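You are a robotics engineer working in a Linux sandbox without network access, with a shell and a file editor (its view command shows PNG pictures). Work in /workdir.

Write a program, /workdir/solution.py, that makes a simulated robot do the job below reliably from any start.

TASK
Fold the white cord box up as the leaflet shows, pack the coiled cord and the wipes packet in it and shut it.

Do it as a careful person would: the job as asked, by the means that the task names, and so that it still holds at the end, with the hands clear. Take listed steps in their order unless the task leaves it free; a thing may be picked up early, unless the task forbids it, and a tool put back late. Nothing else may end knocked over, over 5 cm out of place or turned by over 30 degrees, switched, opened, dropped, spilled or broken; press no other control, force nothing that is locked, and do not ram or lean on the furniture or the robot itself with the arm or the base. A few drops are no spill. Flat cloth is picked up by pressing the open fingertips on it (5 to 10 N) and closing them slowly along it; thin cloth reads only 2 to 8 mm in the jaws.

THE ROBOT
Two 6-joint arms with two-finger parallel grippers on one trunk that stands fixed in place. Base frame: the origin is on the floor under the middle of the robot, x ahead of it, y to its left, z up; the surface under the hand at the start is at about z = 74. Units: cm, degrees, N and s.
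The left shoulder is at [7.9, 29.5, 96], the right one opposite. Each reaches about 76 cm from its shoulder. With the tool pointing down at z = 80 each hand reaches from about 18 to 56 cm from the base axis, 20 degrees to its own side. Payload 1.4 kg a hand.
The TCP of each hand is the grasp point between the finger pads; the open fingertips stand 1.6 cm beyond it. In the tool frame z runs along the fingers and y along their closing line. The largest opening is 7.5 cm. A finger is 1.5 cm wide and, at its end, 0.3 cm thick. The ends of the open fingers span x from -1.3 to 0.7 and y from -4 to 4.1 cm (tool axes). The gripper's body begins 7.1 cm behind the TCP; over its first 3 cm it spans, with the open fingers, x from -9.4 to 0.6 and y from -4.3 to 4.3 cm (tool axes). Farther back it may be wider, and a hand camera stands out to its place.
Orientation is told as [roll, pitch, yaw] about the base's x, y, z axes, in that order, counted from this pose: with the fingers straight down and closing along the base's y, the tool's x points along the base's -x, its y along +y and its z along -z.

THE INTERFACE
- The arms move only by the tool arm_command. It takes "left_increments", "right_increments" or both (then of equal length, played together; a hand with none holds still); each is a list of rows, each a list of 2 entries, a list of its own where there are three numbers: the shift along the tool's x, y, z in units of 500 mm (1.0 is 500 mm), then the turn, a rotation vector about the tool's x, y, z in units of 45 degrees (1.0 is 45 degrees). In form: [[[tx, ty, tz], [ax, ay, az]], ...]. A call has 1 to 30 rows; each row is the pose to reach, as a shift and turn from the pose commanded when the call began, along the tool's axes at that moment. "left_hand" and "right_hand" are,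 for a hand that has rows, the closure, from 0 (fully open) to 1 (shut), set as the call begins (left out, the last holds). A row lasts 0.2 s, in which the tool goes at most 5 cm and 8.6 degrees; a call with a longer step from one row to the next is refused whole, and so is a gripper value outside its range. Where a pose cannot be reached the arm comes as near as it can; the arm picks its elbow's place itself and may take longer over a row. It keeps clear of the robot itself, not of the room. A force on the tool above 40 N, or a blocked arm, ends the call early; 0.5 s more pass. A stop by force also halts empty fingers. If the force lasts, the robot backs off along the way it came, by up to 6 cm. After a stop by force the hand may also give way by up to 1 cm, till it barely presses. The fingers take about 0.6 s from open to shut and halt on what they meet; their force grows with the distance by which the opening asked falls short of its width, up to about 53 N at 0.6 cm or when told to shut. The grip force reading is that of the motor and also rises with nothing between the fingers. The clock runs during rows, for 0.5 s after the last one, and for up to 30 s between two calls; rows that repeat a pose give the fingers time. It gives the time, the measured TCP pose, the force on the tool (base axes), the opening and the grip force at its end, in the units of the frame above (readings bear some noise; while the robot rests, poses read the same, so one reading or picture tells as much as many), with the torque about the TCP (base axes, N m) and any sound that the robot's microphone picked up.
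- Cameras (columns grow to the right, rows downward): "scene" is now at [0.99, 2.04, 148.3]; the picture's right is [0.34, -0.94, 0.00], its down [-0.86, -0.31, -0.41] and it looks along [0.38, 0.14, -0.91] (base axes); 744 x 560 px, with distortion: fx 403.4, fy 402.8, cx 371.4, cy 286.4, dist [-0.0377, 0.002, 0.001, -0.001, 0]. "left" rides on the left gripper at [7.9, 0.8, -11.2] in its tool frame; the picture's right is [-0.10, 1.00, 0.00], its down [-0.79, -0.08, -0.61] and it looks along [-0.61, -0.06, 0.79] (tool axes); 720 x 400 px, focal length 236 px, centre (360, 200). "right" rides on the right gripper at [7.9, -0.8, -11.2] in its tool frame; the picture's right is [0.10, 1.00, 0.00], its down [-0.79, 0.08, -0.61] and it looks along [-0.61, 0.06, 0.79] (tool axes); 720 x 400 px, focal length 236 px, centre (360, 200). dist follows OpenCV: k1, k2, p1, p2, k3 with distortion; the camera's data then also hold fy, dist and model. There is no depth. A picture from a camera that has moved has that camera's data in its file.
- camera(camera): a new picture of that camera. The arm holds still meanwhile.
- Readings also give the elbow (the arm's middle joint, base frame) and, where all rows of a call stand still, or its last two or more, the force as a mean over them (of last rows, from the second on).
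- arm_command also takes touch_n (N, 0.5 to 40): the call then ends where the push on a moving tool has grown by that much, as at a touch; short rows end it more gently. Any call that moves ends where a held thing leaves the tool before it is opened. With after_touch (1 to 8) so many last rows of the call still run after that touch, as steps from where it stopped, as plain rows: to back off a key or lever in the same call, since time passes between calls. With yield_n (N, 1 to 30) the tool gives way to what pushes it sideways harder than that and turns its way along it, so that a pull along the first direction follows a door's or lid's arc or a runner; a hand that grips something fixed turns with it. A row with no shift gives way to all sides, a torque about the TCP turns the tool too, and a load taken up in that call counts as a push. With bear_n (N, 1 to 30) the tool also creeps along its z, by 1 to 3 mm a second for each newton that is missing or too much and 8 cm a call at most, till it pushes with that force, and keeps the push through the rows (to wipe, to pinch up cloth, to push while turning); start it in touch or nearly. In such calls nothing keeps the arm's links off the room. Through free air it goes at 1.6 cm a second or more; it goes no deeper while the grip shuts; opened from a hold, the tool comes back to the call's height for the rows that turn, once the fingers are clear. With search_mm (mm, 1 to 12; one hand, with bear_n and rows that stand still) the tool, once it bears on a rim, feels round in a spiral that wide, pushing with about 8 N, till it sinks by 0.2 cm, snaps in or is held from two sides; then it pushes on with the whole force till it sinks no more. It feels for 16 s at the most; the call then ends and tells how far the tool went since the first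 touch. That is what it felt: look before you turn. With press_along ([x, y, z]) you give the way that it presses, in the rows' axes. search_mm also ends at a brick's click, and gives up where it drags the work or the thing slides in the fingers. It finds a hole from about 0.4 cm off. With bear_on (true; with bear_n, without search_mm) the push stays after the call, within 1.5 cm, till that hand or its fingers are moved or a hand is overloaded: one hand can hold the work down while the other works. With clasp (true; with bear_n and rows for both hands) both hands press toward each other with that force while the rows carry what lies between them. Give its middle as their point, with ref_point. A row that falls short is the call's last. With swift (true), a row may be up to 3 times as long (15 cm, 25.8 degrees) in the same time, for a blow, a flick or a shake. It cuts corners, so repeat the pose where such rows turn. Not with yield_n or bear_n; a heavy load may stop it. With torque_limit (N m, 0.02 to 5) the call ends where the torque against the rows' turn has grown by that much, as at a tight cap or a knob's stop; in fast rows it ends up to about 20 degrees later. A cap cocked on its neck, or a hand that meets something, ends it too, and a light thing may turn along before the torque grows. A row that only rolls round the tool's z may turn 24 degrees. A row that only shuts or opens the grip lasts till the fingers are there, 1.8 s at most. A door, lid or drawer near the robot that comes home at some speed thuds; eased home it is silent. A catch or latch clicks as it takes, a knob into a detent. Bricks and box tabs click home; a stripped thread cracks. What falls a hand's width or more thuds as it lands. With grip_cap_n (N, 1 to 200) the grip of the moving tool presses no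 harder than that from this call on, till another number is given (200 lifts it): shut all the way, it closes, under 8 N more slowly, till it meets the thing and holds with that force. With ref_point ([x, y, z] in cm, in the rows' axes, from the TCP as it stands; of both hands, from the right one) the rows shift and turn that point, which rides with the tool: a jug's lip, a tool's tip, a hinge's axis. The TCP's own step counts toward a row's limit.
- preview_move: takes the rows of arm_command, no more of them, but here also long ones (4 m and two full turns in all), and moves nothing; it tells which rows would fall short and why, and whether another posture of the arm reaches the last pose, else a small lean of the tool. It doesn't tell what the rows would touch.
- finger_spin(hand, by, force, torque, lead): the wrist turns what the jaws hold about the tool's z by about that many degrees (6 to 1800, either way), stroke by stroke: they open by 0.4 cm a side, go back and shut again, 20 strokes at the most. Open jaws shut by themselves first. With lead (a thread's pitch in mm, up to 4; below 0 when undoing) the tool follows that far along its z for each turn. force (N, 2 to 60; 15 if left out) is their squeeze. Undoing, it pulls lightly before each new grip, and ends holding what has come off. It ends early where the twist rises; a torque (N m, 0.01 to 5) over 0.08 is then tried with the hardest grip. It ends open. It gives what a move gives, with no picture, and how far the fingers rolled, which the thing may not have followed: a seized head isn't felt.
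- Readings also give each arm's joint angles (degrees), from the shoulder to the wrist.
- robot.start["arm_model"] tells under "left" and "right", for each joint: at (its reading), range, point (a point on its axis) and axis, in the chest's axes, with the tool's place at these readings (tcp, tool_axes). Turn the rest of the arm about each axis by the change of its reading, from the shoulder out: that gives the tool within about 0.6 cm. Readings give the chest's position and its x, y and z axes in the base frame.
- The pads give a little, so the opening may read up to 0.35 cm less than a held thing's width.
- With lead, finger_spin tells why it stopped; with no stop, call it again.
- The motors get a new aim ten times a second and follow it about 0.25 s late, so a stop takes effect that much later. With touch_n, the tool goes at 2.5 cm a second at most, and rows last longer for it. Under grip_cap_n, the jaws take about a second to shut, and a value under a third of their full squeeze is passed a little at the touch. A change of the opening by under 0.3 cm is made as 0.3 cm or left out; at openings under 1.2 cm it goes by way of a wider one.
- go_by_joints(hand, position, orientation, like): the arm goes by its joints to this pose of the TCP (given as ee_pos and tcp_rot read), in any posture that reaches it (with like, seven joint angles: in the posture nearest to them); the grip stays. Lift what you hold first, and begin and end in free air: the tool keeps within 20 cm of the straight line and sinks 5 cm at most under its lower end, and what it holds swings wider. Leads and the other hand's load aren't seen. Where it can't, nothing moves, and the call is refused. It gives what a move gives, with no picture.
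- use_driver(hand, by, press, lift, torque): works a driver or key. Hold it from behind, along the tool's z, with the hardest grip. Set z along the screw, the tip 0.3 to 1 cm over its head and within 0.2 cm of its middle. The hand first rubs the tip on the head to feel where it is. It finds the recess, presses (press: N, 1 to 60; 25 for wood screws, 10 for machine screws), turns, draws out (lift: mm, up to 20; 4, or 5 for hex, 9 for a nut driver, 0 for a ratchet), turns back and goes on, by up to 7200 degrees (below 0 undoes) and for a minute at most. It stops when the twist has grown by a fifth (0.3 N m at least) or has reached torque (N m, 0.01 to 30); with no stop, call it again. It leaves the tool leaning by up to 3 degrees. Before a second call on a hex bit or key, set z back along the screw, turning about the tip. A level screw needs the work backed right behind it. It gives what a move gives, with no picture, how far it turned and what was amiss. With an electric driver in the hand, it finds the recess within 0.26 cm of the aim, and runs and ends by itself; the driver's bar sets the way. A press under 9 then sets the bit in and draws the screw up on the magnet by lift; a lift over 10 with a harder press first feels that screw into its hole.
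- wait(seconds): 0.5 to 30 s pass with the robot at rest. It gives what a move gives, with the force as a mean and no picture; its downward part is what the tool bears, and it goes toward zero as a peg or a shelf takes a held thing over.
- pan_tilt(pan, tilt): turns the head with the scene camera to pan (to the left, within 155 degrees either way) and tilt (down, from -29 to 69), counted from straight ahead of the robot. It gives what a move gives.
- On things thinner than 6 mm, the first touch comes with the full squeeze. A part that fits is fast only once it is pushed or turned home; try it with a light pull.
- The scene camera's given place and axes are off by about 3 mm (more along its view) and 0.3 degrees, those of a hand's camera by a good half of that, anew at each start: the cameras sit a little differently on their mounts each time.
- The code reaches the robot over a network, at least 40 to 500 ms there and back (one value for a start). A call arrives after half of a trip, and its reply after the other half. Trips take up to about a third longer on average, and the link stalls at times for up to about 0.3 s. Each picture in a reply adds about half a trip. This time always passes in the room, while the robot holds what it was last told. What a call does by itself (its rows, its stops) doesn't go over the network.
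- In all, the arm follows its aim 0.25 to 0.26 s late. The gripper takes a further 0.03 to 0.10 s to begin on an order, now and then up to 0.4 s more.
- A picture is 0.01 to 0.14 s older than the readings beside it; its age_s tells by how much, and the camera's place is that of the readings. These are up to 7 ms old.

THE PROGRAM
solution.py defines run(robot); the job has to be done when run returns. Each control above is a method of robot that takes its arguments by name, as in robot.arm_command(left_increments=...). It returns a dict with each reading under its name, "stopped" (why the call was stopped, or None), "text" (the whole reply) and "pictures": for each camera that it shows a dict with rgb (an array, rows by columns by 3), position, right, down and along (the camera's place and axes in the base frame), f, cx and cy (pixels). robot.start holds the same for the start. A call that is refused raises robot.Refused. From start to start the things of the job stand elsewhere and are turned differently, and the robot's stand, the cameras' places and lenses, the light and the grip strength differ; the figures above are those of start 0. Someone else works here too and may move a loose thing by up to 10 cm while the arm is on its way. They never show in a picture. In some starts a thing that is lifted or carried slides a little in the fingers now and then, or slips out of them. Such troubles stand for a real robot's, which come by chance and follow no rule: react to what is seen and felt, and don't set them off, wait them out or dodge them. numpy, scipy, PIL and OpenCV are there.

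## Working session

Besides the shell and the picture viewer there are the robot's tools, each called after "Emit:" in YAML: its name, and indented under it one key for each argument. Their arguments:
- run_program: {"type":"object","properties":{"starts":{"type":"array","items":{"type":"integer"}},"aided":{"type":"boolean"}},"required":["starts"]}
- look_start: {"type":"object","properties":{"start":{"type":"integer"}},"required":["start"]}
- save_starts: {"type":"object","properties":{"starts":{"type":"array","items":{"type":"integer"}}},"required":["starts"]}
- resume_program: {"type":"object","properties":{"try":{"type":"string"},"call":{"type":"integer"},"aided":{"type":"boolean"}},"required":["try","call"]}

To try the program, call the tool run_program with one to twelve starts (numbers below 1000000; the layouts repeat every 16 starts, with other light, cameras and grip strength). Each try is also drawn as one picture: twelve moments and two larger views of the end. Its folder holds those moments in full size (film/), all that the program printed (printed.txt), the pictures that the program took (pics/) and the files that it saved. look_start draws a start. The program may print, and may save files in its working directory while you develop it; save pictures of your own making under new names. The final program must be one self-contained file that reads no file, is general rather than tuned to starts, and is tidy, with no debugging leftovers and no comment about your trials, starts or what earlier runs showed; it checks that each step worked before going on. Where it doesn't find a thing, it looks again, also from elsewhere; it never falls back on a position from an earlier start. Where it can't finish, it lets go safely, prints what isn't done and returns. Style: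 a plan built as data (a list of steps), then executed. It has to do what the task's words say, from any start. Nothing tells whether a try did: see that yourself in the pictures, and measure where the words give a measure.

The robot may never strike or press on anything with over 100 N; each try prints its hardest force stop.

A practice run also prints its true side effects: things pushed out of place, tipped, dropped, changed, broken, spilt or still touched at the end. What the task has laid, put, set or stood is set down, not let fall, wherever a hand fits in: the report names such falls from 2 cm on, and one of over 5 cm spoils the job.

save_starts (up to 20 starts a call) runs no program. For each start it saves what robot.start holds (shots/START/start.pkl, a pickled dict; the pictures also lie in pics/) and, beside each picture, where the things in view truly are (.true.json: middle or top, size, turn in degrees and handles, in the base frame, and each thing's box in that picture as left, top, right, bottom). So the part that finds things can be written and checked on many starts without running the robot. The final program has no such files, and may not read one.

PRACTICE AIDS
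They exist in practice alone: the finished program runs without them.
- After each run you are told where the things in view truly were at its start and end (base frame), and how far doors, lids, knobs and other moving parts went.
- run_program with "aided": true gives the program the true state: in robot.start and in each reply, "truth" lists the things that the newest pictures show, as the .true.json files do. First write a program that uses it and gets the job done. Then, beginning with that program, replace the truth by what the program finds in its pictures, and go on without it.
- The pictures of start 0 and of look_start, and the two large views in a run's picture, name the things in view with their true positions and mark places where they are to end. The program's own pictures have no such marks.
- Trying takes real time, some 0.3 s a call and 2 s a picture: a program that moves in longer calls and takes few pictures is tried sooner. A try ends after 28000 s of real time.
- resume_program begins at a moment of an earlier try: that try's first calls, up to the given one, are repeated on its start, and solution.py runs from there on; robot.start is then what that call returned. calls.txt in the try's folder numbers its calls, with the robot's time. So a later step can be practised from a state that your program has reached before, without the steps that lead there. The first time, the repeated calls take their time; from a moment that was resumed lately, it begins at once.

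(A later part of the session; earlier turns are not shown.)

```bash
cd /workdir && cat src/e_rig.py src/f_job.py
```

```text
# ---------------------------------------------------------------- both arms and the cameras

def finger_pose(tip, rotation, offset=(0, 0, 0)):
    """Tool pose that puts the fingertips' middle (plus an offset in tool axes) at a point."""
    return pose(np.asarray(tip, float) - rotation @ (np.array([0, 0, TIP]) + offset), rotation)


class Spot:
    """A pose of the real fingers, and the force that they exert there."""

    def __init__(self, tool, push=(0, 0, 0)):
        self.pose = tool
        self.push = np.asarray(push, float)


class Rig:
    """Moves the real fingers to poses in the room, and takes pictures."""

    def __init__(self, robot):
        self.robot = robot
        self.arms = {side: Arm(side, robot.start) for side in HANDS}
        self.target = {side: arm.true_pose() for side, arm in self.arms.items()}
        self.head = None
        self.camera_lift = 0.0
        self.clicks = 0
        self.carrying = False               # whether it matters when a held thing leaves the jaws

    def take(self, reply):
        for arm in self.arms.values():
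            arm.read(reply)
        return self.listen(reply)

    def listen(self, reply):
        self.clicks += sum(line.count("click") for line in re.findall(r"heard.*", reply["text"]))
        return reply

    def wait(self, seconds):
        self.take(self.robot.wait(seconds=seconds))

    def start_over(self):
        """Aim from where the hands are, with no push."""
        for side, arm in self.arms.items():
            arm.aim, arm.lead, arm.push = arm.q.copy(), np.zeros(6), np.zeros(3)
            self.target[side] = arm.true_pose()

    def send(self, commands, grips=None, **options):
        """Play lists of nominal poses, one list a hand."""
        count = max(len(rows) for rows in commands.values())
        rows = {side: poses + poses[-1:] * (count - len(poses)) for side, poses in commands.items()}
        last = {side: self.arms[side].command for side in rows}
        fine = {side: [] for side in rows}
        for i in range(count):
            parts = {side: between(last[side], rows[side][i], 4.8, 8.2) for side in rows}
            for side, part in parts.items():
                fine[side] += part + part[-1:] * (max(map(len, parts.values())) - len(part))
                last[side] = rows[side][i]
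        while any(fine.values()):
            call = dict(options)
            for side, poses in fine.items():
                rows = [inverse(self.arms[side].command) @ row for row in poses[:30]]
                call[side + "_increments"] = [[(row[:3, 3] / 50).tolist(), (to_rotvec(row[:3, :3]) / 45).tolist()] for row in rows]
                if grips and side in grips:
                    call[side + "_hand"] = float(np.clip(1 - grips[side] / 7.5, 0, 1))
            reply = self.take(self.robot.arm_command(**call))
            for side, poses in fine.items():
                self.arms[side].command = poses[:30][-1]
            stopped = reply["stopped"] or next(iter(re.findall(r".*out of reach.*", reply["text"])), None)
            if not stopped:
                fine = {side: poses[30:] for side, poses in fine.items()}
                continue
            fine = {side: fine.get(side, [self.arms[side].command]) for side in (HANDS if reply["stopped"] else fine)}
            for side in fine:
                self.arms[side].command = self.arms[side].reading
            if "left the tool" not in stopped or self.carrying:
                raise Failure("a move was cut short: " + stopped)
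            row = int(re.search(r"row (\d+)", stopped).group(1))
            return self.send({side: poses[row - 1:] or poses[-1:] for side, poses in fine.items()}, grips, **options)

    def move(self, ways, grips=None, step=2.5, swing=6.0, rest=0, **options):
        """Take each hand through its list of spots. grips: opening in cm, set as the move begins."""
        commands = {}
        for side, way in ways.items():
            arm, last = self.arms[side], self.target[side]
            path, pushes = [], [arm.push]
            for spot in way:
                part = between(last, spot.pose, step, swing)
                part += part[-1:] * (int(np.linalg.norm(spot.push - pushes[-1]) / 3) + 1 - len(part))
                path += part
                pushes += list(np.linspace(pushes[-1], spot.push, len(part) + 1)[1:])
                last = spot.pose
            commands[side] = arm.commands(path, pushes[1:])
            commands[side] += commands[side][-1:] * rest
            self.target[side] = last
        self.send(commands, grips, **options)

    def grip(self, side, opening, **options):
        """Open or shut the fingers, and wait till they have come to rest. Gives the opening reached."""
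        arm = self.arms[side]
        for attempt in range(6):
            before = arm.width
            self.send({side: [arm.command] * 3}, {side: opening}, **options)
            if abs(arm.width - opening) < 0.35 or attempt and abs(arm.width - before) < 0.05:
                break
        return arm.width

    def settle(self, *sides, within=0.2):
        """In free air, nudge the joints till the fingertips are at their target."""
        for _ in range(5):
            off = [side for side in sides if np.linalg.norm(self.tip_error(side)) > within]
            if not off:
                break
            self.send({side: [self.arms[side].correct()] * 2 for side in off})

    def press_to(self, side, tool, opening, limit, within=0.2):
        """Take the fingertips to a pose against the card's spring, pushing as hard as it takes, up to a limit."""
        arm = self.arms[side]
        self.move({side: [Spot(tool, arm.push)]}, {side: opening}, step=0.5)
        for _ in range(4):
            if np.linalg.norm(self.tip_error(side)) < within:
                break
            self.send({side: [arm.adapt(limit)] * 2})

    def tip_error(self, side):
        return apply(self.arms[side].true_pose(), (0, 0, TIP)) - apply(self.target[side], (0, 0, TIP))

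    def scene_view(self, head):
        if head != self.head:
            self.take(self.robot.pan_tilt(pan=head[0], tilt=head[1]))
            self.wait(0.5)
            self.head = head
        view = View(self.listen(self.robot.camera(camera="scene"))["pictures"]["scene"])
        view.pose = up(self.camera_lift) @ view.pose
        return view

    def hand_view(self, side):
        self.wait(0.5)
        arm, view = self.arms[side], View(self.listen(self.robot.camera(camera=side))["pictures"][side])
        view.pose = arm.seen_pose(arm.q, arm.play, arm.error) @ inverse(arm.reading) @ view.pose
        return view

    def sight(self, side, box, angles):
        """Learn where a hand really is from its picture of the card. Tells if the picture served."""
        arm, view = self.arms[side], self.hand_view(side)
        guess = arm.seen_pose(arm.q, arm.play, arm.error)
        mount, outline = inverse(guess) @ view.pose, Outline(box, angles, view.pose[:3, 3])
        points = outline.points(box, angles)
        points = points[:, view.inside(view.project(points[0])) & ~outline.ridge]
        ridge = np.zeros(points.shape[1], bool)

        def fit(start):
            def draw(x):
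                return view.project(points, start @ small_pose(x) @ mount)
            x, covariance = fit_edges(view, draw, ridge, np.array([4, 4, 4, 1, 1, 1.0]), (30, 20, 10, 5, 3, 2, 2))
            return *support(view, draw(x), ridge), start @ small_pose(x), covariance
        if len(ridge) < 60:
            return False
        starts = product((0, -4, 4), (0, -4, 4), *[(0,)] * 4) if len(arm.sightings) < 2 else [np.zeros(6)]
        borne, belied, seen, covariance = max((fit(guess @ small_pose(start)) for start in starts), key=lambda f: f[0] - f[1])
        if borne < max(50, 8 * belied, 0.4 * len(ridge)):
            return False
        covariance = 4 * covariance + np.diag([0.12, 0.12, 0.12, 0.05, 0.05, 0.05]) ** 2
        arm.sightings.append((arm.q, arm.play, seen, np.linalg.cholesky(np.linalg.inv(covariance)).T))
        arm.learn()
        return True


# ---------------------------------------------------------------- moving about the box
# Spots are written for the left hand, in a frame at the box whose first axis points away from the robot;
# for the right hand they are mirrored.

OTHER = {"left": "right", "right": "left"}
ASIDE = {side: pose((30, 35 * SIGN[side], 100), DOWN) for side in HANDS}
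HEAD_TURNS = ((3, 60), (20, 65), (-14, 65))
FAR_CORNER = (-0.6, -0.17, 0)               # of the shut fingertips, in tool axes
NO_PUSH = (0, 0, 0)


def lean(roll=0, pitch=0, yaw=0):
    """Fingers down, then yawed, pitched (below 0: pointing ahead) and rolled (below 0: pointing inward)."""
    return turn((1, 0, 0), roll) @ turn((0, 1, 0), pitch) @ turn((0, 0, 1), yaw) @ DOWN


def mirror(side):
    return np.diag([1.0, SIGN[side], 1.0, 1.0])


def back(distance):
    """In tool axes, a step back along the fingers."""
    return pose((0, 0, -distance))


def polar(radius, degrees):
    return radius * np.array([np.cos(np.radians(degrees)), np.sin(np.radians(degrees))])


def steps(first, last, spacing):
    return np.linspace(first, last, int(np.ceil(abs(last - first) / spacing)) + 1)


def expect(condition, otherwise):
    if not condition:
        raise Failure(otherwise)


class Hands:
    """Keeps track of the box, and moves the hands about it."""

    def __init__(self, robot):
        self.rig = Rig(robot)
        self.box = None
        self.angles = {}                    # of the folds made so far
        self.guesses = []                   # other angles that the step in hand may have left
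        self.view = None

    def locate(self):
        """Find the box near where it was, else anywhere, else with the head turned."""
        for head in HEAD_TURNS:
            self.view = view = self.rig.scene_view(head)
            shapes = [{**self.angles, **guess} for guess in [{}] + self.guesses]
            if self.box is None:
                found = search_box(view, {}, (38, 5), range(-180, 180, 6))
            else:
                yaws = heading(self.box) + np.arange(-90, 91, 6)
                found = (best_of(track_box(view, self.box, shape) for shape in shapes)
                         or best_of(search_box(view, shape, self.box[:2, 3], yaws) for shape in shapes))
            if found:
                _, self.box, self.angles = found
                return
        raise Failure("the box is not to be seen")

    def measure(self, name):
        """The angle of a fold in the last picture."""
        self.angles[name] = scan_fold(self.view, self.box, self.angles, name)
        return self.angles[name]

    def confirm(self, name, low, high):
        """With the hands aside, see that a fold rests between two angles."""
        self.aside()
        self.locate()
        angle = self.angles.get(name, 0)
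        expect(low <= angle <= high or low <= self.measure(name) <= high, "the %s rests at %.0f degrees" % (name, angle))

    @property
    def frame(self):
        return self.box @ flat_pose(0, 0, -90 if "left back ear" in self.angles and heading(self.box) > 45 else 0)

    def spot(self, side, tip, rotation, push=NO_PUSH, offset=(0, 0, 0)):
        frame = self.frame @ mirror(side)
        return Spot(frame @ finger_pose(tip, rotation, offset) @ mirror(side), frame[:3, :3] @ push)

    def grip_at(self, side, tip, rotation):
        """The same, as a tool pose in the box frame."""
        return inverse(self.box) @ self.spot(side, tip, rotation).pose

    def go(self, side, *way, **options):
        """way: (tip, rotation[, push[, offset]]) for each spot."""
        self.rig.move({side: [self.spot(side, *spot) for spot in way]}, **options)

    def follow(self, side, tools, **options):
        self.rig.move({side: [Spot(tool) for tool in tools]}, **options)

    def reachable(self, side, *tools):
        arm = self.rig.arms[side]
        return all(arm.joints_for(tool, arm.aim)[1] < 0.1 for tool in tools)

    def leant(self, side, tool, most):
        """The pose, leant about the fingertips toward the shoulder as far as it takes to reach it; or None."""
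        tip = apply(tool, (0, 0, TIP))
        axis = np.cross(tip - self.rig.arms[side].points[0], (0, 0, 1))
        tools = (hinge_pose(tip, axis, angle) @ tool for angle in np.arange(0, most + 1, 2))
        return next((tool for tool in tools if self.reachable(side, tool)), None)

    def within_reach(self, side, tool):
        leant = self.leant(side, tool, 40)
        expect(leant is not None, "the %s arm cannot reach %s" % (side, np.round(tool[:3, 3])))
        return leant

    def first_reachable(self, side, angles, tools):
        """The first of these angles for which the hand can reach all of tools(angle)."""
        angle = next((angle for angle in angles if self.reachable(side, *tools(angle))), None)
        expect(angle is not None, "the %s arm cannot follow the fold" % side)
        return angle

    def ease(self, side):
        if self.rig.arms[side].push.any():
            self.follow(side, [self.rig.target[side]])

    def rise(self, side, height=8):
        """Stop pushing and go straight up till the fingertips are this high over the table."""
        self.ease(side)
        missing = TABLE_Z + height - apply(self.rig.target[side], (0, 0, TIP))[2]
        if missing > 0.2:
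            self.follow(side, [self.within_reach(side, up(missing) @ self.rig.target[side])], step=1.5)

    def withdraw(self, side, distance):
        """Stop pushing and draw the fingers back along themselves."""
        self.ease(side)
        self.follow(side, [self.within_reach(side, self.rig.target[side] @ back(distance))], step=1.5)

    def aside(self, *sides):
        """Take these hands, or both, out of the way and out of the picture."""
        sides = [side for side in sides or HANDS if not np.allclose(self.rig.target[side], ASIDE[side])]
        for side in sides:
            self.rise(side)
        if sides:
            self.rig.move({side: [Spot(ASIDE[side])] for side in sides}, step=4, swing=8)

    def approach(self, ways, opening):
        """Go by poses in the box frame, one list a hand, and see that the box has not been moved meanwhile."""
        self.rig.move({side: [Spot(self.within_reach(side, self.box @ tool)) for tool in way] for side, way in ways.items()},
                      {side: opening for side in ways}, step=4, swing=8)
        before = self.box
        self.locate()
        expect(close_to(before, self.box, 1.5, 5), "the box has been moved")

    def hold(self, side, u, v, rotation, force, inward=0):
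        """Press the card to the table with the shut fingertips, and see where the box is then."""
        self.approach({side: [up(7.7) @ self.grip_at(side, (u, v, 0.3), rotation)]}, 0)
        self.hold_at_once(side, u, v, rotation, force, inward)

    def hold_at_once(self, side, u, v, rotation, force, inward=0):
        """The same without a look beforehand, for a box that lies aslant on the other hand's fingertips."""
        spot = self.spot(side, (u, v, 0.3), rotation, (0, -inward, -force))
        tool = self.within_reach(side, spot.pose)
        self.rise(side)
        self.follow(side, [self.within_reach(side, up(height) @ tool) for height in (7.7, 1.7)], grips={side: 0})
        self.rig.move({side: [Spot(up(-0.1) @ tool), Spot(tool, (0, 0, -force)), Spot(tool, spot.push)]}, step=0.5)
        self.locate()

    def take_wall(self, side, grip, opening, force):
        """Come down on a standing wall and pinch it. grip: the tool's pose in the box frame."""
        self.approach({side: [up(6) @ grip]}, opening)
        self.follow(side, [self.box @ grip])
        self.rig.settle(side)
        self.rig.grip(side, 0, grip_cap_n=force)
        self.check_pinch(side, "wall")

    def check_pinch(self, side, name):
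        expect(0.08 < self.rig.arms[side].width < 1.5, "the %s is not between the fingers" % name)
```

```bash
cd /workdir && cat src/g_fold.py
```

```text
# ---------------------------------------------------------------- folding

SIDE_UPRIGHT = 86                           # degrees, of a side while it is pinched
CREASING = 12                               # seconds for which a fold is held, so that it takes a set
ROLLED = {"left side": 89, "right side": 89, "front wall": 89, "wall top": 82, "inner wall": 97}
SHUT = {"back wall": 89, "lid": 92, "lid flap": 86}


class Folder(Hands):
    """The leaflet's steps. Card springs back, so each fold is taken well past its final angle."""

    def fold_side(self, side):
        name, other = side + " side", OTHER[side]
        self.guesses = [{name: 0}, {name: 40}, {name: 80}]
        if self.angles.get(name, 0) < 25:
            self.hold(other, *((4.0, 7.9, lean(), 13, 3) if other + " side" in self.angles else (4.5, 12.8, lean(-10), 14)))
            self.pry_side(side)
            self.hold_at_once(other, 0, 2, lean(-20), 20)
        else:
            self.hold(other, 0, 2, lean(-20), 20)
            self.go(side, ((0, 16, 8), lean(-30)), ((0, 15, 1.2), lean(-55)), grips={side: 0})

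        def at(angle, force):
            v, w = polar(3.3, angle) + polar(0.45, angle - 90)
            return (0, 8.42 + v, max(0.15 + w, 0.3)), lean(-55 + angle / 15), (0, *polar(force, angle + 90))
        self.go(side, *[at(angle, 5) for angle in steps(15, 145, 10)], step=0.6)
        self.rig.wait(CREASING)
        self.go(side, *[at(angle, 0) for angle in steps(135, 55, 10)], step=0.8)
        self.confirm(name, 66, 96)

    def pry_side(self, side):
        """Lift the side's cut edge by friction, and turn a fingertip in under it."""
        u, v, push, slant = 4.0, 13.1, (0, -8, 0), turn((0, 0, 1), -20)

        def corner(tip, rotation, push=NO_PUSH):
            return tip, rotation, push, FAR_CORNER
        self.go(side, corner((u, v + 1.5, 7), slant @ DOWN), corner((u, v + 1, 2), slant @ DOWN), grips={side: 0})
        self.rig.settle(side)
        self.go(side, corner((u, v + 0.6, 0), slant @ DOWN, (0, 0, -2)), corner((u, v, 0), slant @ DOWN, (0, -8, -2)),
                corner((u, v, 2), slant @ DOWN, push), step=0.4)
        self.go(side, *[corner((u, v, 2), rotation, push) for rotation in (
            slant @ lean(0, -30), slant @ lean(-36, -30), lean(-36, -30), lean(-50, -30))], swing=3)
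        self.go(side, corner((u - 2, v - 0.5, 1.8), lean(-56, -25), (0, -6, 0)),
                corner((u - 5, v - 1.5, 1.3), lean(-60, -10), (0, -4, 0)),
                ((0, v - 2.3, 1.0), lean(-60), (0, -3, 0)), ((1, v - 2.3, 1.0), lean(-60)), step=0.4, swing=3)

    def fold_ear(self, wall, end):
        name, ahead, outward = "%s %s ear" % (wall, end), 1 if end == "back" else -1, SIGN[wall]
        side, flipped = wall if end == "back" else "right", name == "right front ear"

        def at(angle, hand_angle=0):
            """The tool pose that pinches the ear from above. Flipped, the fingers' sloping edges face its hinge."""
            hand_angle = max(angle, hand_angle)
            axes, panel = (self.box @ panel_poses({wall + " side": SIDE_UPRIGHT, name: a})[name] for a in (hand_angle, angle))
            radial, upward = ahead * axes[:3, 0], outward * axes[:3, 1]
            tilt = 5 if flipped else np.interp(hand_angle, (100, 160), (0, 15))
            rotation = np.c_[-radial, np.cross(upward, radial), -upward] @ turn((0, 1, 0), tilt) @ turn((0, 0, 1), 180 * flipped)
            return finger_pose(apply(panel, (ahead * 10.1, outward * (10.7 if flipped else 10.1), CARD / 2)), rotation)
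        now = self.measure(name) if name in self.angles else 0
        self.hold(OTHER[side], *((16, 6.5, lean(-25)) if end == "back" else (0, 15, lean(-20))), 16)
        first = self.first_reachable(side, now + np.arange(0, 60, 3), lambda a: (up(6) @ at(now, a), at(now, a), at(a)))
        self.follow(side, [self.within_reach(side, up(6) @ at(60)), up(6) @ at(now, first)], grips={side: 5}, step=4, swing=8)
        self.follow(side, [at(now, first)])
        self.rig.settle(side)
        self.follow(side, [at(first)], grips={side: 0}, step=0.4, rest=3, grip_cap_n=200)
        self.rig.grip(side, 0)
        self.angles[name] = now
        self.check_pinch(side, name)
        self.follow(side, [at(angle) for angle in steps(first, 120, 8)])
        last = self.first_reachable(side, range(165, 120, -3), lambda a: [at(a)])
        self.follow(side, [at(angle) for angle in steps(120, last, 8)], rest=10)
        self.check_pinch(side, name)
        self.follow(side, [at(angle) for angle in steps(last, 93 if end == "back" else 84, 8)])
        self.rig.grip(side, 2.5)
        self.angles[name] = 91
        self.confirm(name, 78, 102)

    def side_grip(self, u, flipped=False):
        """The tool's pose, in the box frame, that pinches the standing right side."""
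        panel = panel_poses({"right side": SIDE_UPRIGHT})["right side"]
        along, upward = panel[:3, 0], -panel[:3, 1]
        rotation = np.c_[-along, np.cross(upward, along), -upward] @ turn((0, 0, 1), 180 * flipped) @ turn((0, 1, 0), -15)
        return finger_pose(apply(panel, (u, -10.4, CARD / 2)), rotation)

    def front_grip(self, height=2.0):
        """The same for the rolled front wall."""
        return finger_pose((-5.95, 0, height), lean(0, 0, -90))

    def reach_under_front(self):
        """Tip the tray by its far side, so that a fingertip can slip under the flat front wall."""
        self.go("right", ((2, 19, 8), lean(-30)), ((2, 19, 2.5), lean(-52)), grips={"right": 0})
        grip = self.side_grip(2.0, flipped=True)
        self.take_wall("left", grip, 3.5, 200)
        tilts = [self.box @ hinge_pose(np.array([0, 8.42, 0]), (1, 0, 0), -angle) @ grip for angle in steps(0, 16, 4)]
        self.follow("left", [self.within_reach("left", tilt) for tilt in tilts])
        self.go("right", ((2, 17, 1.0), lean(-52)), ((2, 14, 1.0), lean(-52)), step=1.0)
        self.follow("left", [self.within_reach("left", tilt) for tilt in tilts[:0:-1]])
        self.rig.grip("left", 3)

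    def roll_front_wall(self):
        side = "right"
        self.guesses = [{"front wall": 10, "wall top": 5, "inner wall": 4}, {"front wall": 0, "wall top": 0, "inner wall": 0}]
        self.reach_under_front()
        self.hold_at_once("left", -1.5, 1.5, lean(-25), 20)
        expect(self.measure("front wall") > 3, "the fingertip is not under the front wall")
        self.guesses += [{"front wall": 45, "wall top": top, "inner wall": top / 2} for top in (0, 45)] + [ROLLED]

        def rising(angle):
            y, w = polar(8.6, angle) + polar(0.4, angle - 90)
            return (0, 6.27 + y, 0.15 + w), lean(np.interp(angle, (15, 60, 85), (-50, -32, -5))), (0, *polar(2, angle + 90))

        def rolling(front, top, inner):
            """The leading fingertip on the inner wall, and the opening at which the other one backs the front wall."""
            u, _, w = apply(panel_poses({"front wall": front, "wall top": top, "inner wall": inner})["inner wall"], (-15.1, 0, -0.1))
            opening = 6.75 + u if top + inner > 110 else 5.8
            return self.spot(side, (0, -u, w - 0.3 * min(1, top / 60)), lean(-3), NO_PUSH, (0, -opening / 2 - 0.1, 0)).pose, opening
        self.go(side, *[rising(angle) for angle in steps(15, 83, 8)], step=0.8)
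        self.rig.move({side: [Spot(rolling(82, 5, 5)[0], self.rig.arms[side].push)]}, {side: 5.8}, step=0.8)
        for state in ((92, 15, 10), (92, 35, 12), (92, 55, 13), (91, 70, 12), (91, 82, 10), (88, 70, 8), (78, 60, 4), (68, 55, 2),
                      (75, 62, 4), (83, 75, 9), (85, 86, 12), (86, 92, 14), (88, 92, 25), (88, 92, 40), (88, 92, 55), (88, 92, 66)):
            self.rig.press_to(side, *rolling(*state), limit=14, within=0.25)
        self.withdraw("left", 8)
        self.aside("left")
        for opening in (2.2, 1.4, 0.8):
            self.rig.press_to(side, self.spot(side, (0, 6.45 - opening / 2, 2.5), lean()).pose, opening, limit=15)
        self.rub_down()
        self.confirm("inner wall", 85, 110)

    def rub_down(self):
        """Slide the pinching fingers down the rolled wall, which drives its tabs into the floor, and let go."""
        for height in (1.8, 1.2, 0.6):
            if self.rig.clicks < 2:
                self.rig.press_to("right", self.box @ self.front_grip(height), 0.8, limit=15)
        self.ease("right")
        self.rig.grip("right", 3, grip_cap_n=200)

    def click_tabs(self):
        if self.rig.clicks < 2:
            self.take_wall("right", self.front_grip(3.0), 4, 25)
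            self.rub_down()
            self.aside()
        expect(self.rig.clicks >= 2, "the tabs have not clicked")

    def raise_lid(self):
        side, grip = "left", self.front_grip()
        self.guesses = [{"back wall": angle, "lid": 0} for angle in (0, 20, 32, 44)] + [{"back wall": 5, "lid": 4}]
        self.go(side, ((0, 30, 8), lean(-30)), ((0, 29, 2.5), lean(-50)), grips={side: 0})
        if self.angles.get("back wall", 0) < 10:
            self.take_wall("right", grip, 4, 20)
            tilts = [self.box @ hinge_pose(np.array([-6.4, 0, 0]), (0, 1, 0), -angle) @ grip for angle in steps(0, 10, 3)]
            self.follow("right", tilts)
            self.go(side, ((0, 27, 1.0), lean(-50)), ((0, 24, 1.0), lean(-50)), step=1.0)
            self.follow("right", tilts[:0:-1])
            self.rig.grip("right", 3.5, grip_cap_n=200)
        self.hold_at_once("right", -1.5, -1, lean(-20), 20)

        def rising(angle, force):
            y, w = polar(17.6, angle) + polar(0.4, angle - 90)
            return (0, 6.23 + y, 0.15 + w), lean(np.interp(angle, (10, 60, 95), (-50, -45, -35))), (0, *polar(force, angle + 90))
        self.go(side, *[rising(angle, 1.5) for angle in steps(8, 97, 5)], step=1.2)
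        self.rig.wait(CREASING)
        self.go(side, *[rising(angle, 0) for angle in steps(92, 38, 5)], step=1.2)
        self.go(side, ((0, 26, 12), lean(-45)))
        self.confirm("back wall", 33, 60)

    def fold_wing(self, wall):
        side, name, outward = "left", wall + " lid wing", SIGN[wall]
        now = self.measure(name) if name in self.angles else 0
        self.hold("right", -1.5, -1, lean(-20), 20)
        rest = self.angles["back wall"]

        def at(angle, back_wall=65, hand_angle=0):
            """The tool pose that pinches the wing from the lid's free edge."""
            hand_angle = max(angle, hand_angle)
            axes, panel = (self.box @ panel_poses({"back wall": back_wall, name: a})[name] for a in (hand_angle, angle))
            radial, upward = outward * axes[:3, 1], axes[:3, 0]
            rotation = np.c_[-radial, np.cross(upward, radial), -upward] @ turn((0, 1, 0), np.interp(hand_angle, (100, 160), (0, 12)))
            return finger_pose(apply(panel, (18.6, outward * 10.4, CARD / 2)), rotation)
        first = self.first_reachable(side, now + np.arange(0, 60, 3),
                                     lambda a: (at(now, rest, a) @ back(7), at(now, rest, a), at(a, rest)))
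        self.follow(side, [at(now, rest, 70) @ back(9), at(now, rest, first) @ back(7)], grips={side: 6})
        self.follow(side, [at(now, rest, first)])
        self.rig.settle(side)
        self.follow(side, [at(first, rest)], grips={side: 0}, step=0.4, rest=3, grip_cap_n=200)
        self.rig.grip(side, 0)
        self.angles[name] = now
        self.check_pinch(side, name)
        self.follow(side, [at(angle, np.interp(angle, (first, max(first, 90)), (rest, 65))) for angle in steps(first, 120, 8)])
        last = self.first_reachable(side, range(156, 120, -3), lambda a: [at(a)])
        self.follow(side, [at(angle) for angle in steps(120, last, 8)])
        self.rig.wait(CREASING)
        self.check_pinch(side, name)
        self.follow(side, [at(angle, np.interp(angle, (90, last), (rest, 65))) for angle in steps(last, 90, 8)])
        self.rig.grip(side, 3)
        self.withdraw(side, 8)
        self.angles[name] = 88
        self.confirm(name, 82, 104)

    def fold_flap(self):
        """The flap is creased only lightly: its spring against the front wall is what keeps the lid shut."""
        side, name = "left", "lid flap"
        self.hold("right", -1.5, -0.8, lean(-28), 20)
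        rest, now = self.angles["back wall"], self.angles.get(name, 0)

        def at(angle, back_wall):
            panel = self.box @ panel_poses({"back wall": back_wall, name: angle})[name]
            upward, across = panel[:3, 0], panel[:3, 1]
            return finger_pose(apply(panel, (23.9, 0, CARD / 2)), np.c_[across, np.cross(across, upward), -upward])
        self.follow(side, [self.within_reach(side, at(30, rest) @ back(8)), at(now, rest) @ back(5), at(now, rest)], grips={side: 5})
        self.rig.settle(side)
        self.rig.grip(side, 0, grip_cap_n=200)
        self.check_pinch(side, name)
        self.angles[name] = 30
        lowered = self.first_reachable(side, range(26, 8, -2), lambda back_wall: [at(102, back_wall + 2)])
        self.follow(side, [at(40, 40), at(80, 32), at(102, lowered)], step=1, swing=4, rest=5)
        self.check_pinch(side, name)
        self.follow(side, [at(80, 32), at(58, rest)], step=1, swing=4)
        self.rig.grip(side, 3)
        self.withdraw(side, 5)
        self.angles[name] = 55
        self.confirm("back wall", 30, 60)

    def shut_lid(self):
        side = "left"
        self.approach({"right": [self.grip_at("right", (-3.5, 7, 9), lean(-58))]}, 0)
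        self.go("right", ((-3.5, 5.85, 6), lean(-58)))
        self.rig.settle("right", within=0.15)
        self.go("right", ((-3.5, 5.85, 5.1), lean(-58)), ((-3.5, 5.85, 5.1), lean(-58), (0, 0, -8)), step=0.4)
        self.locate()
        rest = self.angles["back wall"]
        self.guesses = [SHUT] + [{"back wall": wall, "lid": lid, "lid flap": 60} for wall in (45, 55) for lid in (0, 20, 45)]

        def at(back_wall, lid, flap, roll, gap=-0.35):
            """The leading fingertip on the flap, and the opening at which the other one is on the lid."""
            poses = panel_poses({"back wall": back_wall, "lid": lid, "lid flap": flap})
            point = apply(poses["lid flap"], (25.6, 0, -gap))
            across = np.array([np.cos(np.radians(roll)), 0, np.sin(np.radians(roll))])
            opening = min(6, apply(inverse(poses["lid"]), point)[2] / -(poses["lid"][:3, 2] @ across)) if flap > 90 else 5.5
            return self.spot(side, (0, point[0], point[2]), lean(roll), NO_PUSH, (0, -opening / 2, 0)).pose, opening

        def on_lid(angle, radius, roll):
            u, _, w = apply(panel_poses({"back wall": 90, "lid": angle})["lid"], (10.92 + radius, 0, 0))
            return Spot(self.spot(side, (0, u, w), lean(roll), NO_PUSH, (0, opening / 2, 0)).pose, (0, 0, -4))
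        self.follow(side, [at(rest, 0, 58, -45, 4)[0], at(rest, 0, 58, -45, 0.5)[0]], grips={side: 5.5})
        for state in ((55, 0, 55, -35), (62, 3, 60, -28), (68, 4, 72, -24), (72, 5, 88, -22), (80, 7, 97, -20),
                      (89, 12, 100, -14), (90, 24, 102, -6), (90, 36, 104, 2), (90, 48, 106, 9),
                      (89, 56, 110, 13), (88, 64, 112, 15), (87, 70, 112, 15), (87, 75, 108, 15)):
            tool, opening = at(*state)
            self.rig.press_to(side, tool, opening, limit=10)
        self.rig.move({side: [on_lid(78, 6.6, 8), on_lid(82, 7.2, 0)]}, step=0.6)
        self.withdraw("right", 8)
        self.rig.move({side: [on_lid(86, 7.4, -6), on_lid(89, 7.5, -12)]}, step=0.6, rest=3)
        self.rise(side, 12)
        self.aside()
        self.rig.wait(3)
        self.locate()
        expect(self.angles["back wall"] + self.angles["lid"] > 172, "the lid stands open")
```

```bash
cd /workdir && cat src/h_pack.py src/i_plan.py src/x_dev.py
```

```text
# ---------------------------------------------------------------- carrying and packing

SIGHTS = (((2, 6, 10), (0, 0, 0)), ((6, 10, 5), (-35, 0, 0)), ((-2, 9, 4.5), (-25, -10, -40)),
          ((2, 2, 4.5), (-20, 0, 30)), ((-2, 3, 4.5), (-10, -15, 0)), ((8, 6, 4.5), (-10, -20, -20)))
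STEEP_SIGHTS = (((-1, 12, 4), (-55, 0, 0)), ((1, 7, 4), (0, 0, -90)), ((1, 5, 4), (0, 0, -150)), ((-3, 6, 4), (0, 0, 45)))
CLASPS = ((4.0, 13.27, -5), (-14.0, 8.17, -12))     # u, v and roll of the fingertips at the flat blank's edges


class Thing:
    """What goes in the box: which hand takes it, where and how (in its own frame), and its place in the box."""

    def __init__(self, side, tip, pitch, opening, width, half_size, parking, packed):
        self.side, self.tip, self.pitch, self.opening, self.width = side, tip, pitch, opening, width
        self.footprint = np.array([(x, y, 0) for x in (-1, 0, 1) for y in (-1, 0, 1)]) * (*half_size, 0)
        self.parking, self.packed = parking, packed


THINGS = {
    "cord": Thing("left", (0, -CORD_RADIUS, 0.3), 0, 4.0, CORD_WALL, (4.2, 4.2), (47, 42), flat_pose(0.6, -3.0, 180, CARD)),
    "wipes": Thing("right", (0, 0, 0.45), -10, 6.5, WIPES_SIZE[1], (3.5, 3.3), (52, -22), flat_pose(-0.3, 4.75, 0, CARD)),
}


class Job(Folder):
    """Lays out the work, moves the box between its working places, and packs it."""

    def __init__(self, robot):
        super().__init__(robot)
        self.table = None
        self.places = {}
        self.loose = list(THINGS)
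        self.taken_from = None              # (hand, tool pose) while the cord or the wipes are held

    def survey(self):
        self.rig.move({side: [Spot(ASIDE[side])] for side in HANDS}, step=4)
        self.locate()
        self.rig.camera_lift += camera_lift(self.view, self.box)
        self.locate()
        self.table = table = Table(self.view, self.box)
        x = max(33, table.near + 7)
        self.places = {"flat": flat_pose(np.clip(33, table.near + 4, table.far - 28), max(0, table.right + 21), 0, TABLE_Z),
                       "sideways": flat_pose(x, -1, 90, TABLE_Z),
                       "farther out": flat_pose(max(x, 38), -6, 90, TABLE_Z),
                       "packing": flat_pose(x, 3 + 0.85 * (x - 33), 90, TABLE_Z)}
        for name in THINGS:
            self.find(name)

    def sight_hand(self, side, sights):
        """The arm's readings are some degrees off: learn by how much from the hand's pictures of the flat blank."""
        self.locate()
        before, arm = self.box, self.rig.arms[side]
        frame = flat_pose(*np.clip(self.box[:2, 3], (35, -3), (41, 6)), 0, TABLE_Z) @ mirror(side)
        known, served = len(arm.sightings), 0
        for tip, angles in sights:
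            tool = self.leant(side, frame @ finger_pose(tip, rpy(*angles)) @ mirror(side), 20)
            if tool is not None:
                self.follow(side, [tool], grips={side: 7.5}, step=4, swing=8)
                served += self.rig.sight(side, self.box, {})
        self.aside()
        self.locate()
        if not close_to(before, self.box, 0.2, 0.5):
            del arm.sightings[known:]
            raise Failure("the blank has been moved")
        expect(served >= len(sights) - 2, "the %s hand's camera does not make out the blank" % side)

    # ------------------------------------------------------------ the box

    def arrange(self, place):
        """See that the box stands at a working place, with nothing lying in the way of the work to come."""
        goal = self.places[place]
        for _ in range(7):
            self.locate()
            if any(self.clear_away(name, place) for name in self.loose):
                continue
            if close_to(self.box, goal, 2.0, 4.5):
                return
            if self.angles.get("right side", 0) < 45:
                self.carry_blank(goal)
            elif self.angles.get("inner wall", 0) < 70:
                self.slide_box(goal, self.side_grip(0), 3.5, 200)
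            else:
                self.slide_box(goal, self.front_grip(), 4, 20)
            self.aside()
        raise Failure("the box does not come to its working place")

    def way(self, start, goal):
        """The box's poses from one place to another, kept off the leaflet."""
        way = between(start, goal, 0.8, 2)
        ends = [max(corners[:, 0].max() for corners in panel_corners(box, self.angles)) for box in [start] + way]
        far = max(self.table.far - 1, ends[0], ends[-1])
        return [pose((min(0, far - end), 0, 0)) @ box for box, end in zip(way, ends[1:])]

    def carry_blank(self, goal):
        """Clasp the flat blank by two opposite edges and carry it as far toward the goal as the hands reach."""
        def grip(side, box, clasp, gap, height):
            u, v, roll = clasp
            twist = -0.4 * SIGN[side] * heading(box)
            return mirror(side) @ finger_pose((u, v + gap, height), lean(roll, 0, twist)) @ mirror(side)

        def fits(box, clasp):
            tools = {side: box @ grip(side, box, clasp, 0, 1.2) for side in HANDS}
            return all(tool[0, 3] > 24 and self.leant(side, tool, 12) is not None for side, tool in tools.items())

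        def go(spots, **options):
            """spots: (the blank's pose, gap, height, inward push, downward push)"""
            self.rig.move({side: [Spot(self.within_reach(side, box @ grip(side, box, clasp, gap, height)),
                                       box[:3, :3] @ (0, -SIGN[side] * inward, -downward))
                                  for box, gap, height, inward, downward in spots] for side in HANDS}, **options)
        abreast = pose((0, goal[1, 3] - self.box[1, 3], 0)) @ self.box
        ways = self.way(self.box, goal), self.way(self.box, abreast) + self.way(abreast, goal)
        choices = [(clasp, list(takewhile(lambda box: fits(box, clasp), [self.box] + way))) for clasp in CLASPS for way in ways]
        choices = [(clasp, way) for clasp, way in choices if len(way) > 1]
        expect(choices, "the hands cannot clasp the blank where it lies")
        clasp, way = min(choices, key=lambda choice: len(between(choice[1][-1], goal, 0.8, 2)))
        self.approach({side: [grip(side, self.box, clasp, 1, 7)] for side in HANDS}, 0)
        start, end = self.box, way[-1]
        go([(start, 1, 1.5, 0, 0)])
        self.rig.settle(*HANDS)
        go([(start, 0.7, 0, 0, 2), (start, 0, 0, 8, 2), (start, 0, 1.2, 8, 0)], step=0.4)
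        go([(box, 0, 1.2, 8, 0) for box in way[1:]])
        go([(end, 0, 0.3, 8, 0), (end, 0.3, 0.3, 0, 0), (end, 1, 0.6, 0, 0)], step=0.4)
        self.box = end

    def slide_box(self, goal, grip, opening, force):
        self.take_wall("right", grip, opening, force)
        self.follow("right", [self.within_reach("right", up(0.35) @ box @ grip) for box in [self.box] + self.way(self.box, goal)])
        self.follow("right", [self.within_reach("right", goal @ grip)])
        self.rig.grip("right", opening - 0.5, grip_cap_n=200)
        self.box = goal

    # ------------------------------------------------------------ the cord and the wipes

    def spot_thing(self, name, view, lift=0.0):
        """The thing's pose in a view, turned to suit the hand that takes it; or None."""
        found = find_cord(view, lift) if name == "cord" else find_wipes(view, self.table.cells, lift)
        return found if found is None or -85 < heading(found) < 95 else found @ flat_pose(0, 0, 180)

    def find(self, name):
        """Look in the last picture, then through the hands, then with the head turned."""
        views = chain([self.view], map(self.rig.hand_view, HANDS), map(self.rig.scene_view, HEAD_TURNS[::-1]))
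        found = next((found for found in (self.spot_thing(name, view) for view in views) if found is not None), None)
        expect(found is not None, "the %s cannot be seen" % name)
        return found

    def clear_away(self, name, place):
        """Move a thing out of the space that the card and the hands will sweep. Tells if it had to be moved."""
        thing, lying, boxes = THINGS[name], self.find(name), [self.box]
        for goal in [place] + ["sideways"] * (place == "flat"):
            boxes += self.way(boxes[-1], self.places[goal])
        hands = apply(self.places["flat"], [(-20, 29, 0), (13, 29, 0), (13, -29, 0), (-20, -29, 0)])
        swept = on_map([hands] + [corners for box in boxes[::2] for corners in panel_corners(box, self.angles)])
        bare = find_mat(self.view) | (np.linalg.norm(MAP - lying[:3, 3], axis=2) < 6.5)
        room = np.minimum(distance_to(swept | (MAP[..., 0] < 29)), distance_to(~bare) + 1)
        sites = MAP[np.linalg.norm(MAP[..., :2] - thing.parking, axis=2) < 22]
        sites = sites[np.linalg.norm(sites[:, :2] - self.rig.arms[thing.side].points[0, :2], axis=1) < 49.5]
        clearances = np.minimum(look_up(room, sites[:, None] + thing.footprint).min(axis=1), 3.5)
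        best = np.argmax(clearances - 0.03 * np.linalg.norm(sites[:, :2] - thing.parking, axis=1))
        if look_up(room, apply(lying, thing.footprint)).min() > min(1.5, clearances[best] - 1):
            return False
        grip = self.pick_up(name, lying, 0)
        self.put_down(name, [pose(sites[best]) @ grip], thing.opening)
        return True

    def pick_up(self, name, lying, pitch):
        """Gives the tool's pose in the thing's frame."""
        thing = THINGS[name]
        side, grip = thing.side, finger_pose(thing.tip, lean(0, pitch))
        for _ in range(4):
            self.follow(side, [self.within_reach(side, up(7) @ lying @ grip)], grips={side: thing.opening}, step=4, swing=8)
            before, lying = lying, self.spot_thing(name, self.rig.hand_view(side))
            expect(lying is not None, "the %s no longer lie there" % name)
            if close_to(before, lying @ flat_pose(0, 0, 180), 2, 30):
                lying = lying @ flat_pose(0, 0, 180)
            if close_to(before, lying, 2, 30):
                break
        tool = self.within_reach(side, lying @ grip)
        self.follow(side, [self.within_reach(side, up(3) @ tool)])
        self.rig.settle(side)
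        self.follow(side, [tool], step=1.0)
        self.rig.grip(side, 0, grip_cap_n=12)
        self.check_held(name)
        self.taken_from, self.rig.carrying = (side, tool), True
        self.rise(side, 8)
        return inverse(lying) @ tool

    def check_held(self, name):
        thing = THINGS[name]
        expect(-0.6 < self.rig.arms[thing.side].width - thing.width < 0.6, "the hand does not hold the " + name)

    def put_down(self, name, tools, opening):
        """Carry the thing over these tool poses, and set it down at the last."""
        side = THINGS[name].side
        self.follow(side, [self.within_reach(side, up(7) @ tool) for tool in tools])
        self.check_held(name)
        self.rig.settle(side)
        self.follow(side, [self.within_reach(side, tools[-1])], step=1.0)
        self.release(side, opening)
        self.aside()

    def release(self, side, opening):
        self.taken_from, self.rig.carrying = None, False
        self.rig.grip(side, opening, grip_cap_n=200)
        self.rise(side)

    def is_packed(self, name):
        """Whether enough of the thing's colour shows over the box's floor."""
        colour, area = (self.view.teal, 15) if name == "cord" else (self.view.bluish, 2)
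        return self.view.from_above(colour, 1.8)[on_map(panel_corners(self.box, {})[:1])].sum() * CELL ** 2 > area

    def pack(self, name):
        thing = THINGS[name]
        if name in self.loose:
            self.loose.remove(name)
        grip = self.pick_up(name, self.find(name), thing.pitch)
        self.locate()
        tool = self.box @ thing.packed @ grip
        round_the_lid = [pose((self.box[0, 3] + 14 - tool[0, 3], y - tool[1, 3], 0)) @ tool
                         for y in (self.rig.target[thing.side][1, 3], tool[1, 3])] if thing.side == "left" else []
        self.put_down(name, round_the_lid + [tool], thing.width + 1.0)
        self.locate()
        expect(self.is_packed(name), "the %s did not end in the box" % name)

    def let_go(self):
        """After a failed step: put back what is carried, free the fingers, and take the hands aside."""
        self.rig.start_over()
        if self.taken_from:
            side, tool = self.taken_from
            self.rig.carrying = False
            if self.rig.grip(side, 0) > 0.5:
                self.rise(side)
                self.follow(side, [self.within_reach(side, up(7) @ tool), tool])
            self.release(side, min(7.5, self.rig.arms[side].width + 2))
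        for side, arm in self.rig.arms.items():
            if apply(self.rig.target[side], (0, 0, TIP))[2] < TABLE_Z + 21:
                if arm.width > 0.08:
                    self.rig.grip(side, min(7.5, arm.width + 2), grip_cap_n=200)
                self.withdraw(side, 7)
        self.aside()


# ---------------------------------------------------------------- the plan

ATTEMPTS = 4
PLAN = [
    # what is done, where the box has to stand for it, how, and with what
    ("find the blank, the cord and the wipes", None, Job.survey),
    ("gauge the left hand", None, Job.sight_hand, "left", SIGHTS),
    ("gauge the right hand", None, Job.sight_hand, "right", SIGHTS),
    ("gauge the left hand in steep poses", "flat", Job.sight_hand, "left", STEEP_SIGHTS),
    ("gauge the right hand in steep poses", "flat", Job.sight_hand, "right", STEEP_SIGHTS),
    ("fold up the right side", "flat", Job.fold_side, "right"),
    ("fold up the left side", "flat", Job.fold_side, "left"),
    ("fold in the right back ear", "flat", Job.fold_ear, "right", "back"),
    ("fold in the left back ear", "flat", Job.fold_ear, "left", "back"),
    ("fold in the left front ear", "sideways", Job.fold_ear, "left", "front"),
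    ("fold in the right front ear", "sideways", Job.fold_ear, "right", "front"),
    ("roll the front wall over the ears", "sideways", Job.roll_front_wall),
    ("click the tabs home", None, Job.click_tabs),
    ("raise the back wall and the lid", "farther out", Job.raise_lid),
    ("fold the lid's right wing", "farther out", Job.fold_wing, "right"),
    ("fold the lid's left wing", "farther out", Job.fold_wing, "left"),
    ("fold the lid's flap", "farther out", Job.fold_flap),
    ("pack the cord", "packing", Job.pack, "cord"),
    ("pack the wipes", "packing", Job.pack, "wipes"),
    ("shut the lid", "packing", Job.shut_lid),
]


def attempt(job, words, place, action, *arguments):
    """Try a step once. Tells if it worked; if not, the hands have let go."""
    try:
        if place:
            job.arrange(place)
        action(job, *arguments)
        job.guesses = []
        return True
    except (Failure, job.rig.robot.Refused) as failure:
        print("Could not %s: %s." % (words, failure))
    for _ in range(ATTEMPTS):
        try:
            job.let_go()
            break
        except (Failure, job.rig.robot.Refused) as failure:
            print("Could not let go: %s." % failure)
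    return False


def execute(job, plan):
    for index, step in enumerate(plan):
        if not any(attempt(job, *step) for _ in range(ATTEMPTS)):
            print("Not done: %s." % "; ".join(words for words, *_ in plan[index:]))
            return
    print("The box is folded, packed and shut.")


def run(robot):
    execute(Job(robot), PLAN)


# ======== DEV
import pickle, time, sys, traceback
np.set_printoptions(precision=2, suppress=True, linewidth=200)
SHORT={'left side':'Ls','right side':'Rs','left front ear':'Lf','right front ear':'Rf','left back ear':'Lb','right back ear':'Rb','front wall':'F','wall top':'T','inner wall':'I','back wall':'B','lid':'D','left lid wing':'Lw','right lid wing':'Rw','lid flap':'P'}
DEV={'job':None,'truth':None,'step':-1,'t0':time.time()}
LOG=open('log.txt','w',buffering=1)
def log(*a): print(*a,file=LOG)
_print=print
def print(*a,**k):
    _print(*a,**k)
    if 'file' not in k: _print('##',*a,file=LOG)
def truth_box(truth):
    T={t['name'][15:]:t for t in truth if t['name'].startswith('white cord box')}
    a=[];b=[]
    for n,p in (('left side',(0,8.42)),('right side',(0,-8.42)),('front wall',(-6.27,0)),('back wall',(6.23,0))):
        if n in T: a.append(p);b.append(T[n]['pivot'][:2])
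    a.append((0,0));b.append(T['']['centre'][:2])
    a=np.array(a);b=np.array(b);A=a-a.mean(0);B=b-b.mean(0)
    yaw=np.degrees(np.arctan2((A[:,0]*B[:,1]-A[:,1]*B[:,0]).sum(),(A*B).sum()))
    c=b.mean(0)-turn((0,0,1),yaw)[:2,:2]@a.mean(0)
    return c[0],c[1],yaw
def told(things=False):
    tr=DEV['truth'];s=''
    if tr:
        T={t['name'][15:]:t for t in tr if t['name'].startswith('white cord box')}
        s+=' '.join('%s%.0f'%(SHORT[n],T[n]['now']) for n in SHORT if n in T and abs(T[n]['now'])>1.5)
        if '' in T: s+=' | %.1f %.1f %.1f y%.1f t%s'%(*T['']['centre'],truth_box(tr)[2],T['']['tilt'])
        if things:
            for t in tr:
                if t['name'] in('coiled cord','wipes packet'): s+=' %s(%.1f %.1f %.1f y%.0f t%s)'%(t['name'][0].upper(),*t['centre'],t['yaw'],t['tilt'])
    return s
def where():
    f=sys._getframe(2);out=[]
    while f:
        if isinstance(f.f_locals.get('self'),Hands) and f.f_code.co_name[0]!='<' and f.f_code.co_name not in('go','follow'): out.append('%s:%d'%(f.f_code.co_name,f.f_lineno))
        f=f.f_back
    return '>'.join(x if i==len(out[:3])-1 or i==0 else x.split(':')[0] for i,x in enumerate(out[:3][::-1]))
class Counted:
    def __init__(s,robot,n=0): s.r=robot;s.n=n;s.start=robot.start;s.Refused=robot.Refused
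    def __getattr__(s,k):
        f=getattr(s.r,k)
        def g(**kw):
            r=f(**kw);s.n+=1
            if r.get('truth'): DEV['truth']=r['truth']
            DEV['sides']=[h for h in HANDS if h+'_increments' in kw];DEV['kind']=k
            for l in re.findall('heard.*',r['text']): log('   SOUND',s.n,l[:100]);DEV.setdefault('sounds',[]).append((s.n,l[7:40]))
            if r.get('stopped'): log('   STOP',s.n,r['stopped'][:150])
            return r
        return g
_take=Rig.take
def take(self,reply):
    r=_take(self,reply);job=DEV['job']
    if job is not None and job.box is not None and DEV['kind']=='arm_command':
        s='';w=where()
        for h in DEV['sides']:
            a=self.arms[h];F=job.frame@mirror(h);t=np.linalg.inv(F)@a.true_pose()@[0,0,TIP,1];e=F[:3,:3].T@self.tip_error(h);p=F[:3,:3].T@a.push
            s+=' %s(%.1f %.1f %.1f) e(%.1f %.1f %.1f) p(%.0f %.0f %.0f) w%.2f'%(h[0],*t[:3],*e,*p,a.width)
        log(self.robot.n,w,s,'|',told('pack' in w or 'pick' in w or 'put_down' in w))
    return r
Rig.take=take
_locate=Hands.locate
def locate(self):
    _locate(self)
    log(self.rig.robot.n,'LOC %.1f %.1f y%.1f'%(*self.box[:2,3],heading(self.box)),' '.join('%s%.0f'%(SHORT[n],self.angles[n]) for n in SHORT if n in self.angles),'||',told(True))
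Hands.locate=locate
_sight=Rig.sight
def sight(self,side,box,angles):
    a=self.arms[side];g=a.seen_pose(a.q,a.play,a.error);ok=_sight(self,side,box,angles)
    if ok:
        d=inverse(g)@a.sightings[-1][2];e=inverse(a.seen_pose(a.q,a.play,a.error))@a.sightings[-1][2]
        log(self.robot.n,'SIGHT',side,to_rotvec(d[:3,:3]).round(1),d[:3,3].round(2),'after',to_rotvec(e[:3,:3]).round(1),e[:3,3].round(2))
    else: log(self.robot.n,'SIGHT',side,'failed')
    return ok
Rig.sight=sight
_spot=Job.spot_thing
def spot_thing(self,name,view,lift=0.0):
    f=_spot(self,name,view,lift)
    if view is not self.view or f is None or lift: log(self.rig.robot.n,'THING',name,None if f is None else '%.1f %.1f y%.0f'%(*f[:2,3],heading(f)),'||',told(True).split('|')[-1])
    return f
Job.spot_thing=spot_thing
def save(job,index):
    r=job.rig
    st=dict(n=r.robot.n,index=index,arms={s:a.__dict__ for s,a in r.arms.items()},rig={k:v for k,v in r.__dict__.items() if k not in('arms','robot')},
            job={k:v for k,v in job.__dict__.items() if k not in('rig','view','table')},table=job.table and job.table.__dict__)
    pickle.dump(st,open('ck_%02d.pkl'%index,'wb'))
_attempt=attempt
def attempt(job,*step):
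    i=[p[0] for p in PLAN].index(step[0]) if step[0] in [p[0] for p in PLAN] else 99
    log('==== step',i,step[0],'call',job.rig.robot.n,'t %.0f'%(time.time()-DEV['t0']))
    if i>=STOP: raise SystemExit
    ok=_attempt(job,*step)
    log('==== end',i,ok,told(True))
    if ok: save(job,i+1)
    else:
        DEV['fails']=DEV.get('fails',0)+1;print('  at call',job.rig.robot.n,told());save(job,100+i)
        if DEV['fails']>=MAXFAIL: raise SystemExit
    return ok
def run(robot):
    if STATE:
        import base64,zlib
        st=pickle.loads(zlib.decompress(base64.b64decode(STATE)))
        job=Job.__new__(Job);job.__dict__.update(st['job']);job.view=None
        job.table=Table.__new__(Table);job.table.__dict__.update(st['table'])
        rig=job.rig=Rig.__new__(Rig);rig.__dict__.update(st['rig']);rig.robot=Counted(robot,st['n']);rig.arms={}
        for s,d in st['arms'].items():
            rig.arms[s]=Arm.__new__(Arm);rig.arms[s].__dict__.update(d)
        first=st['index']%100
    else: job=Job(Counted(robot));first=0
    DEV['job']=job
    try:
        if 'exp' in globals(): exp(job,first)
        else: execute(job,PLAN[first:])
    except SystemExit: pass
    except Exception: print(traceback.format_exc()[-900:])
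    print('calls',job.rig.robot.n,told(True),DEV.get('sounds'))
```

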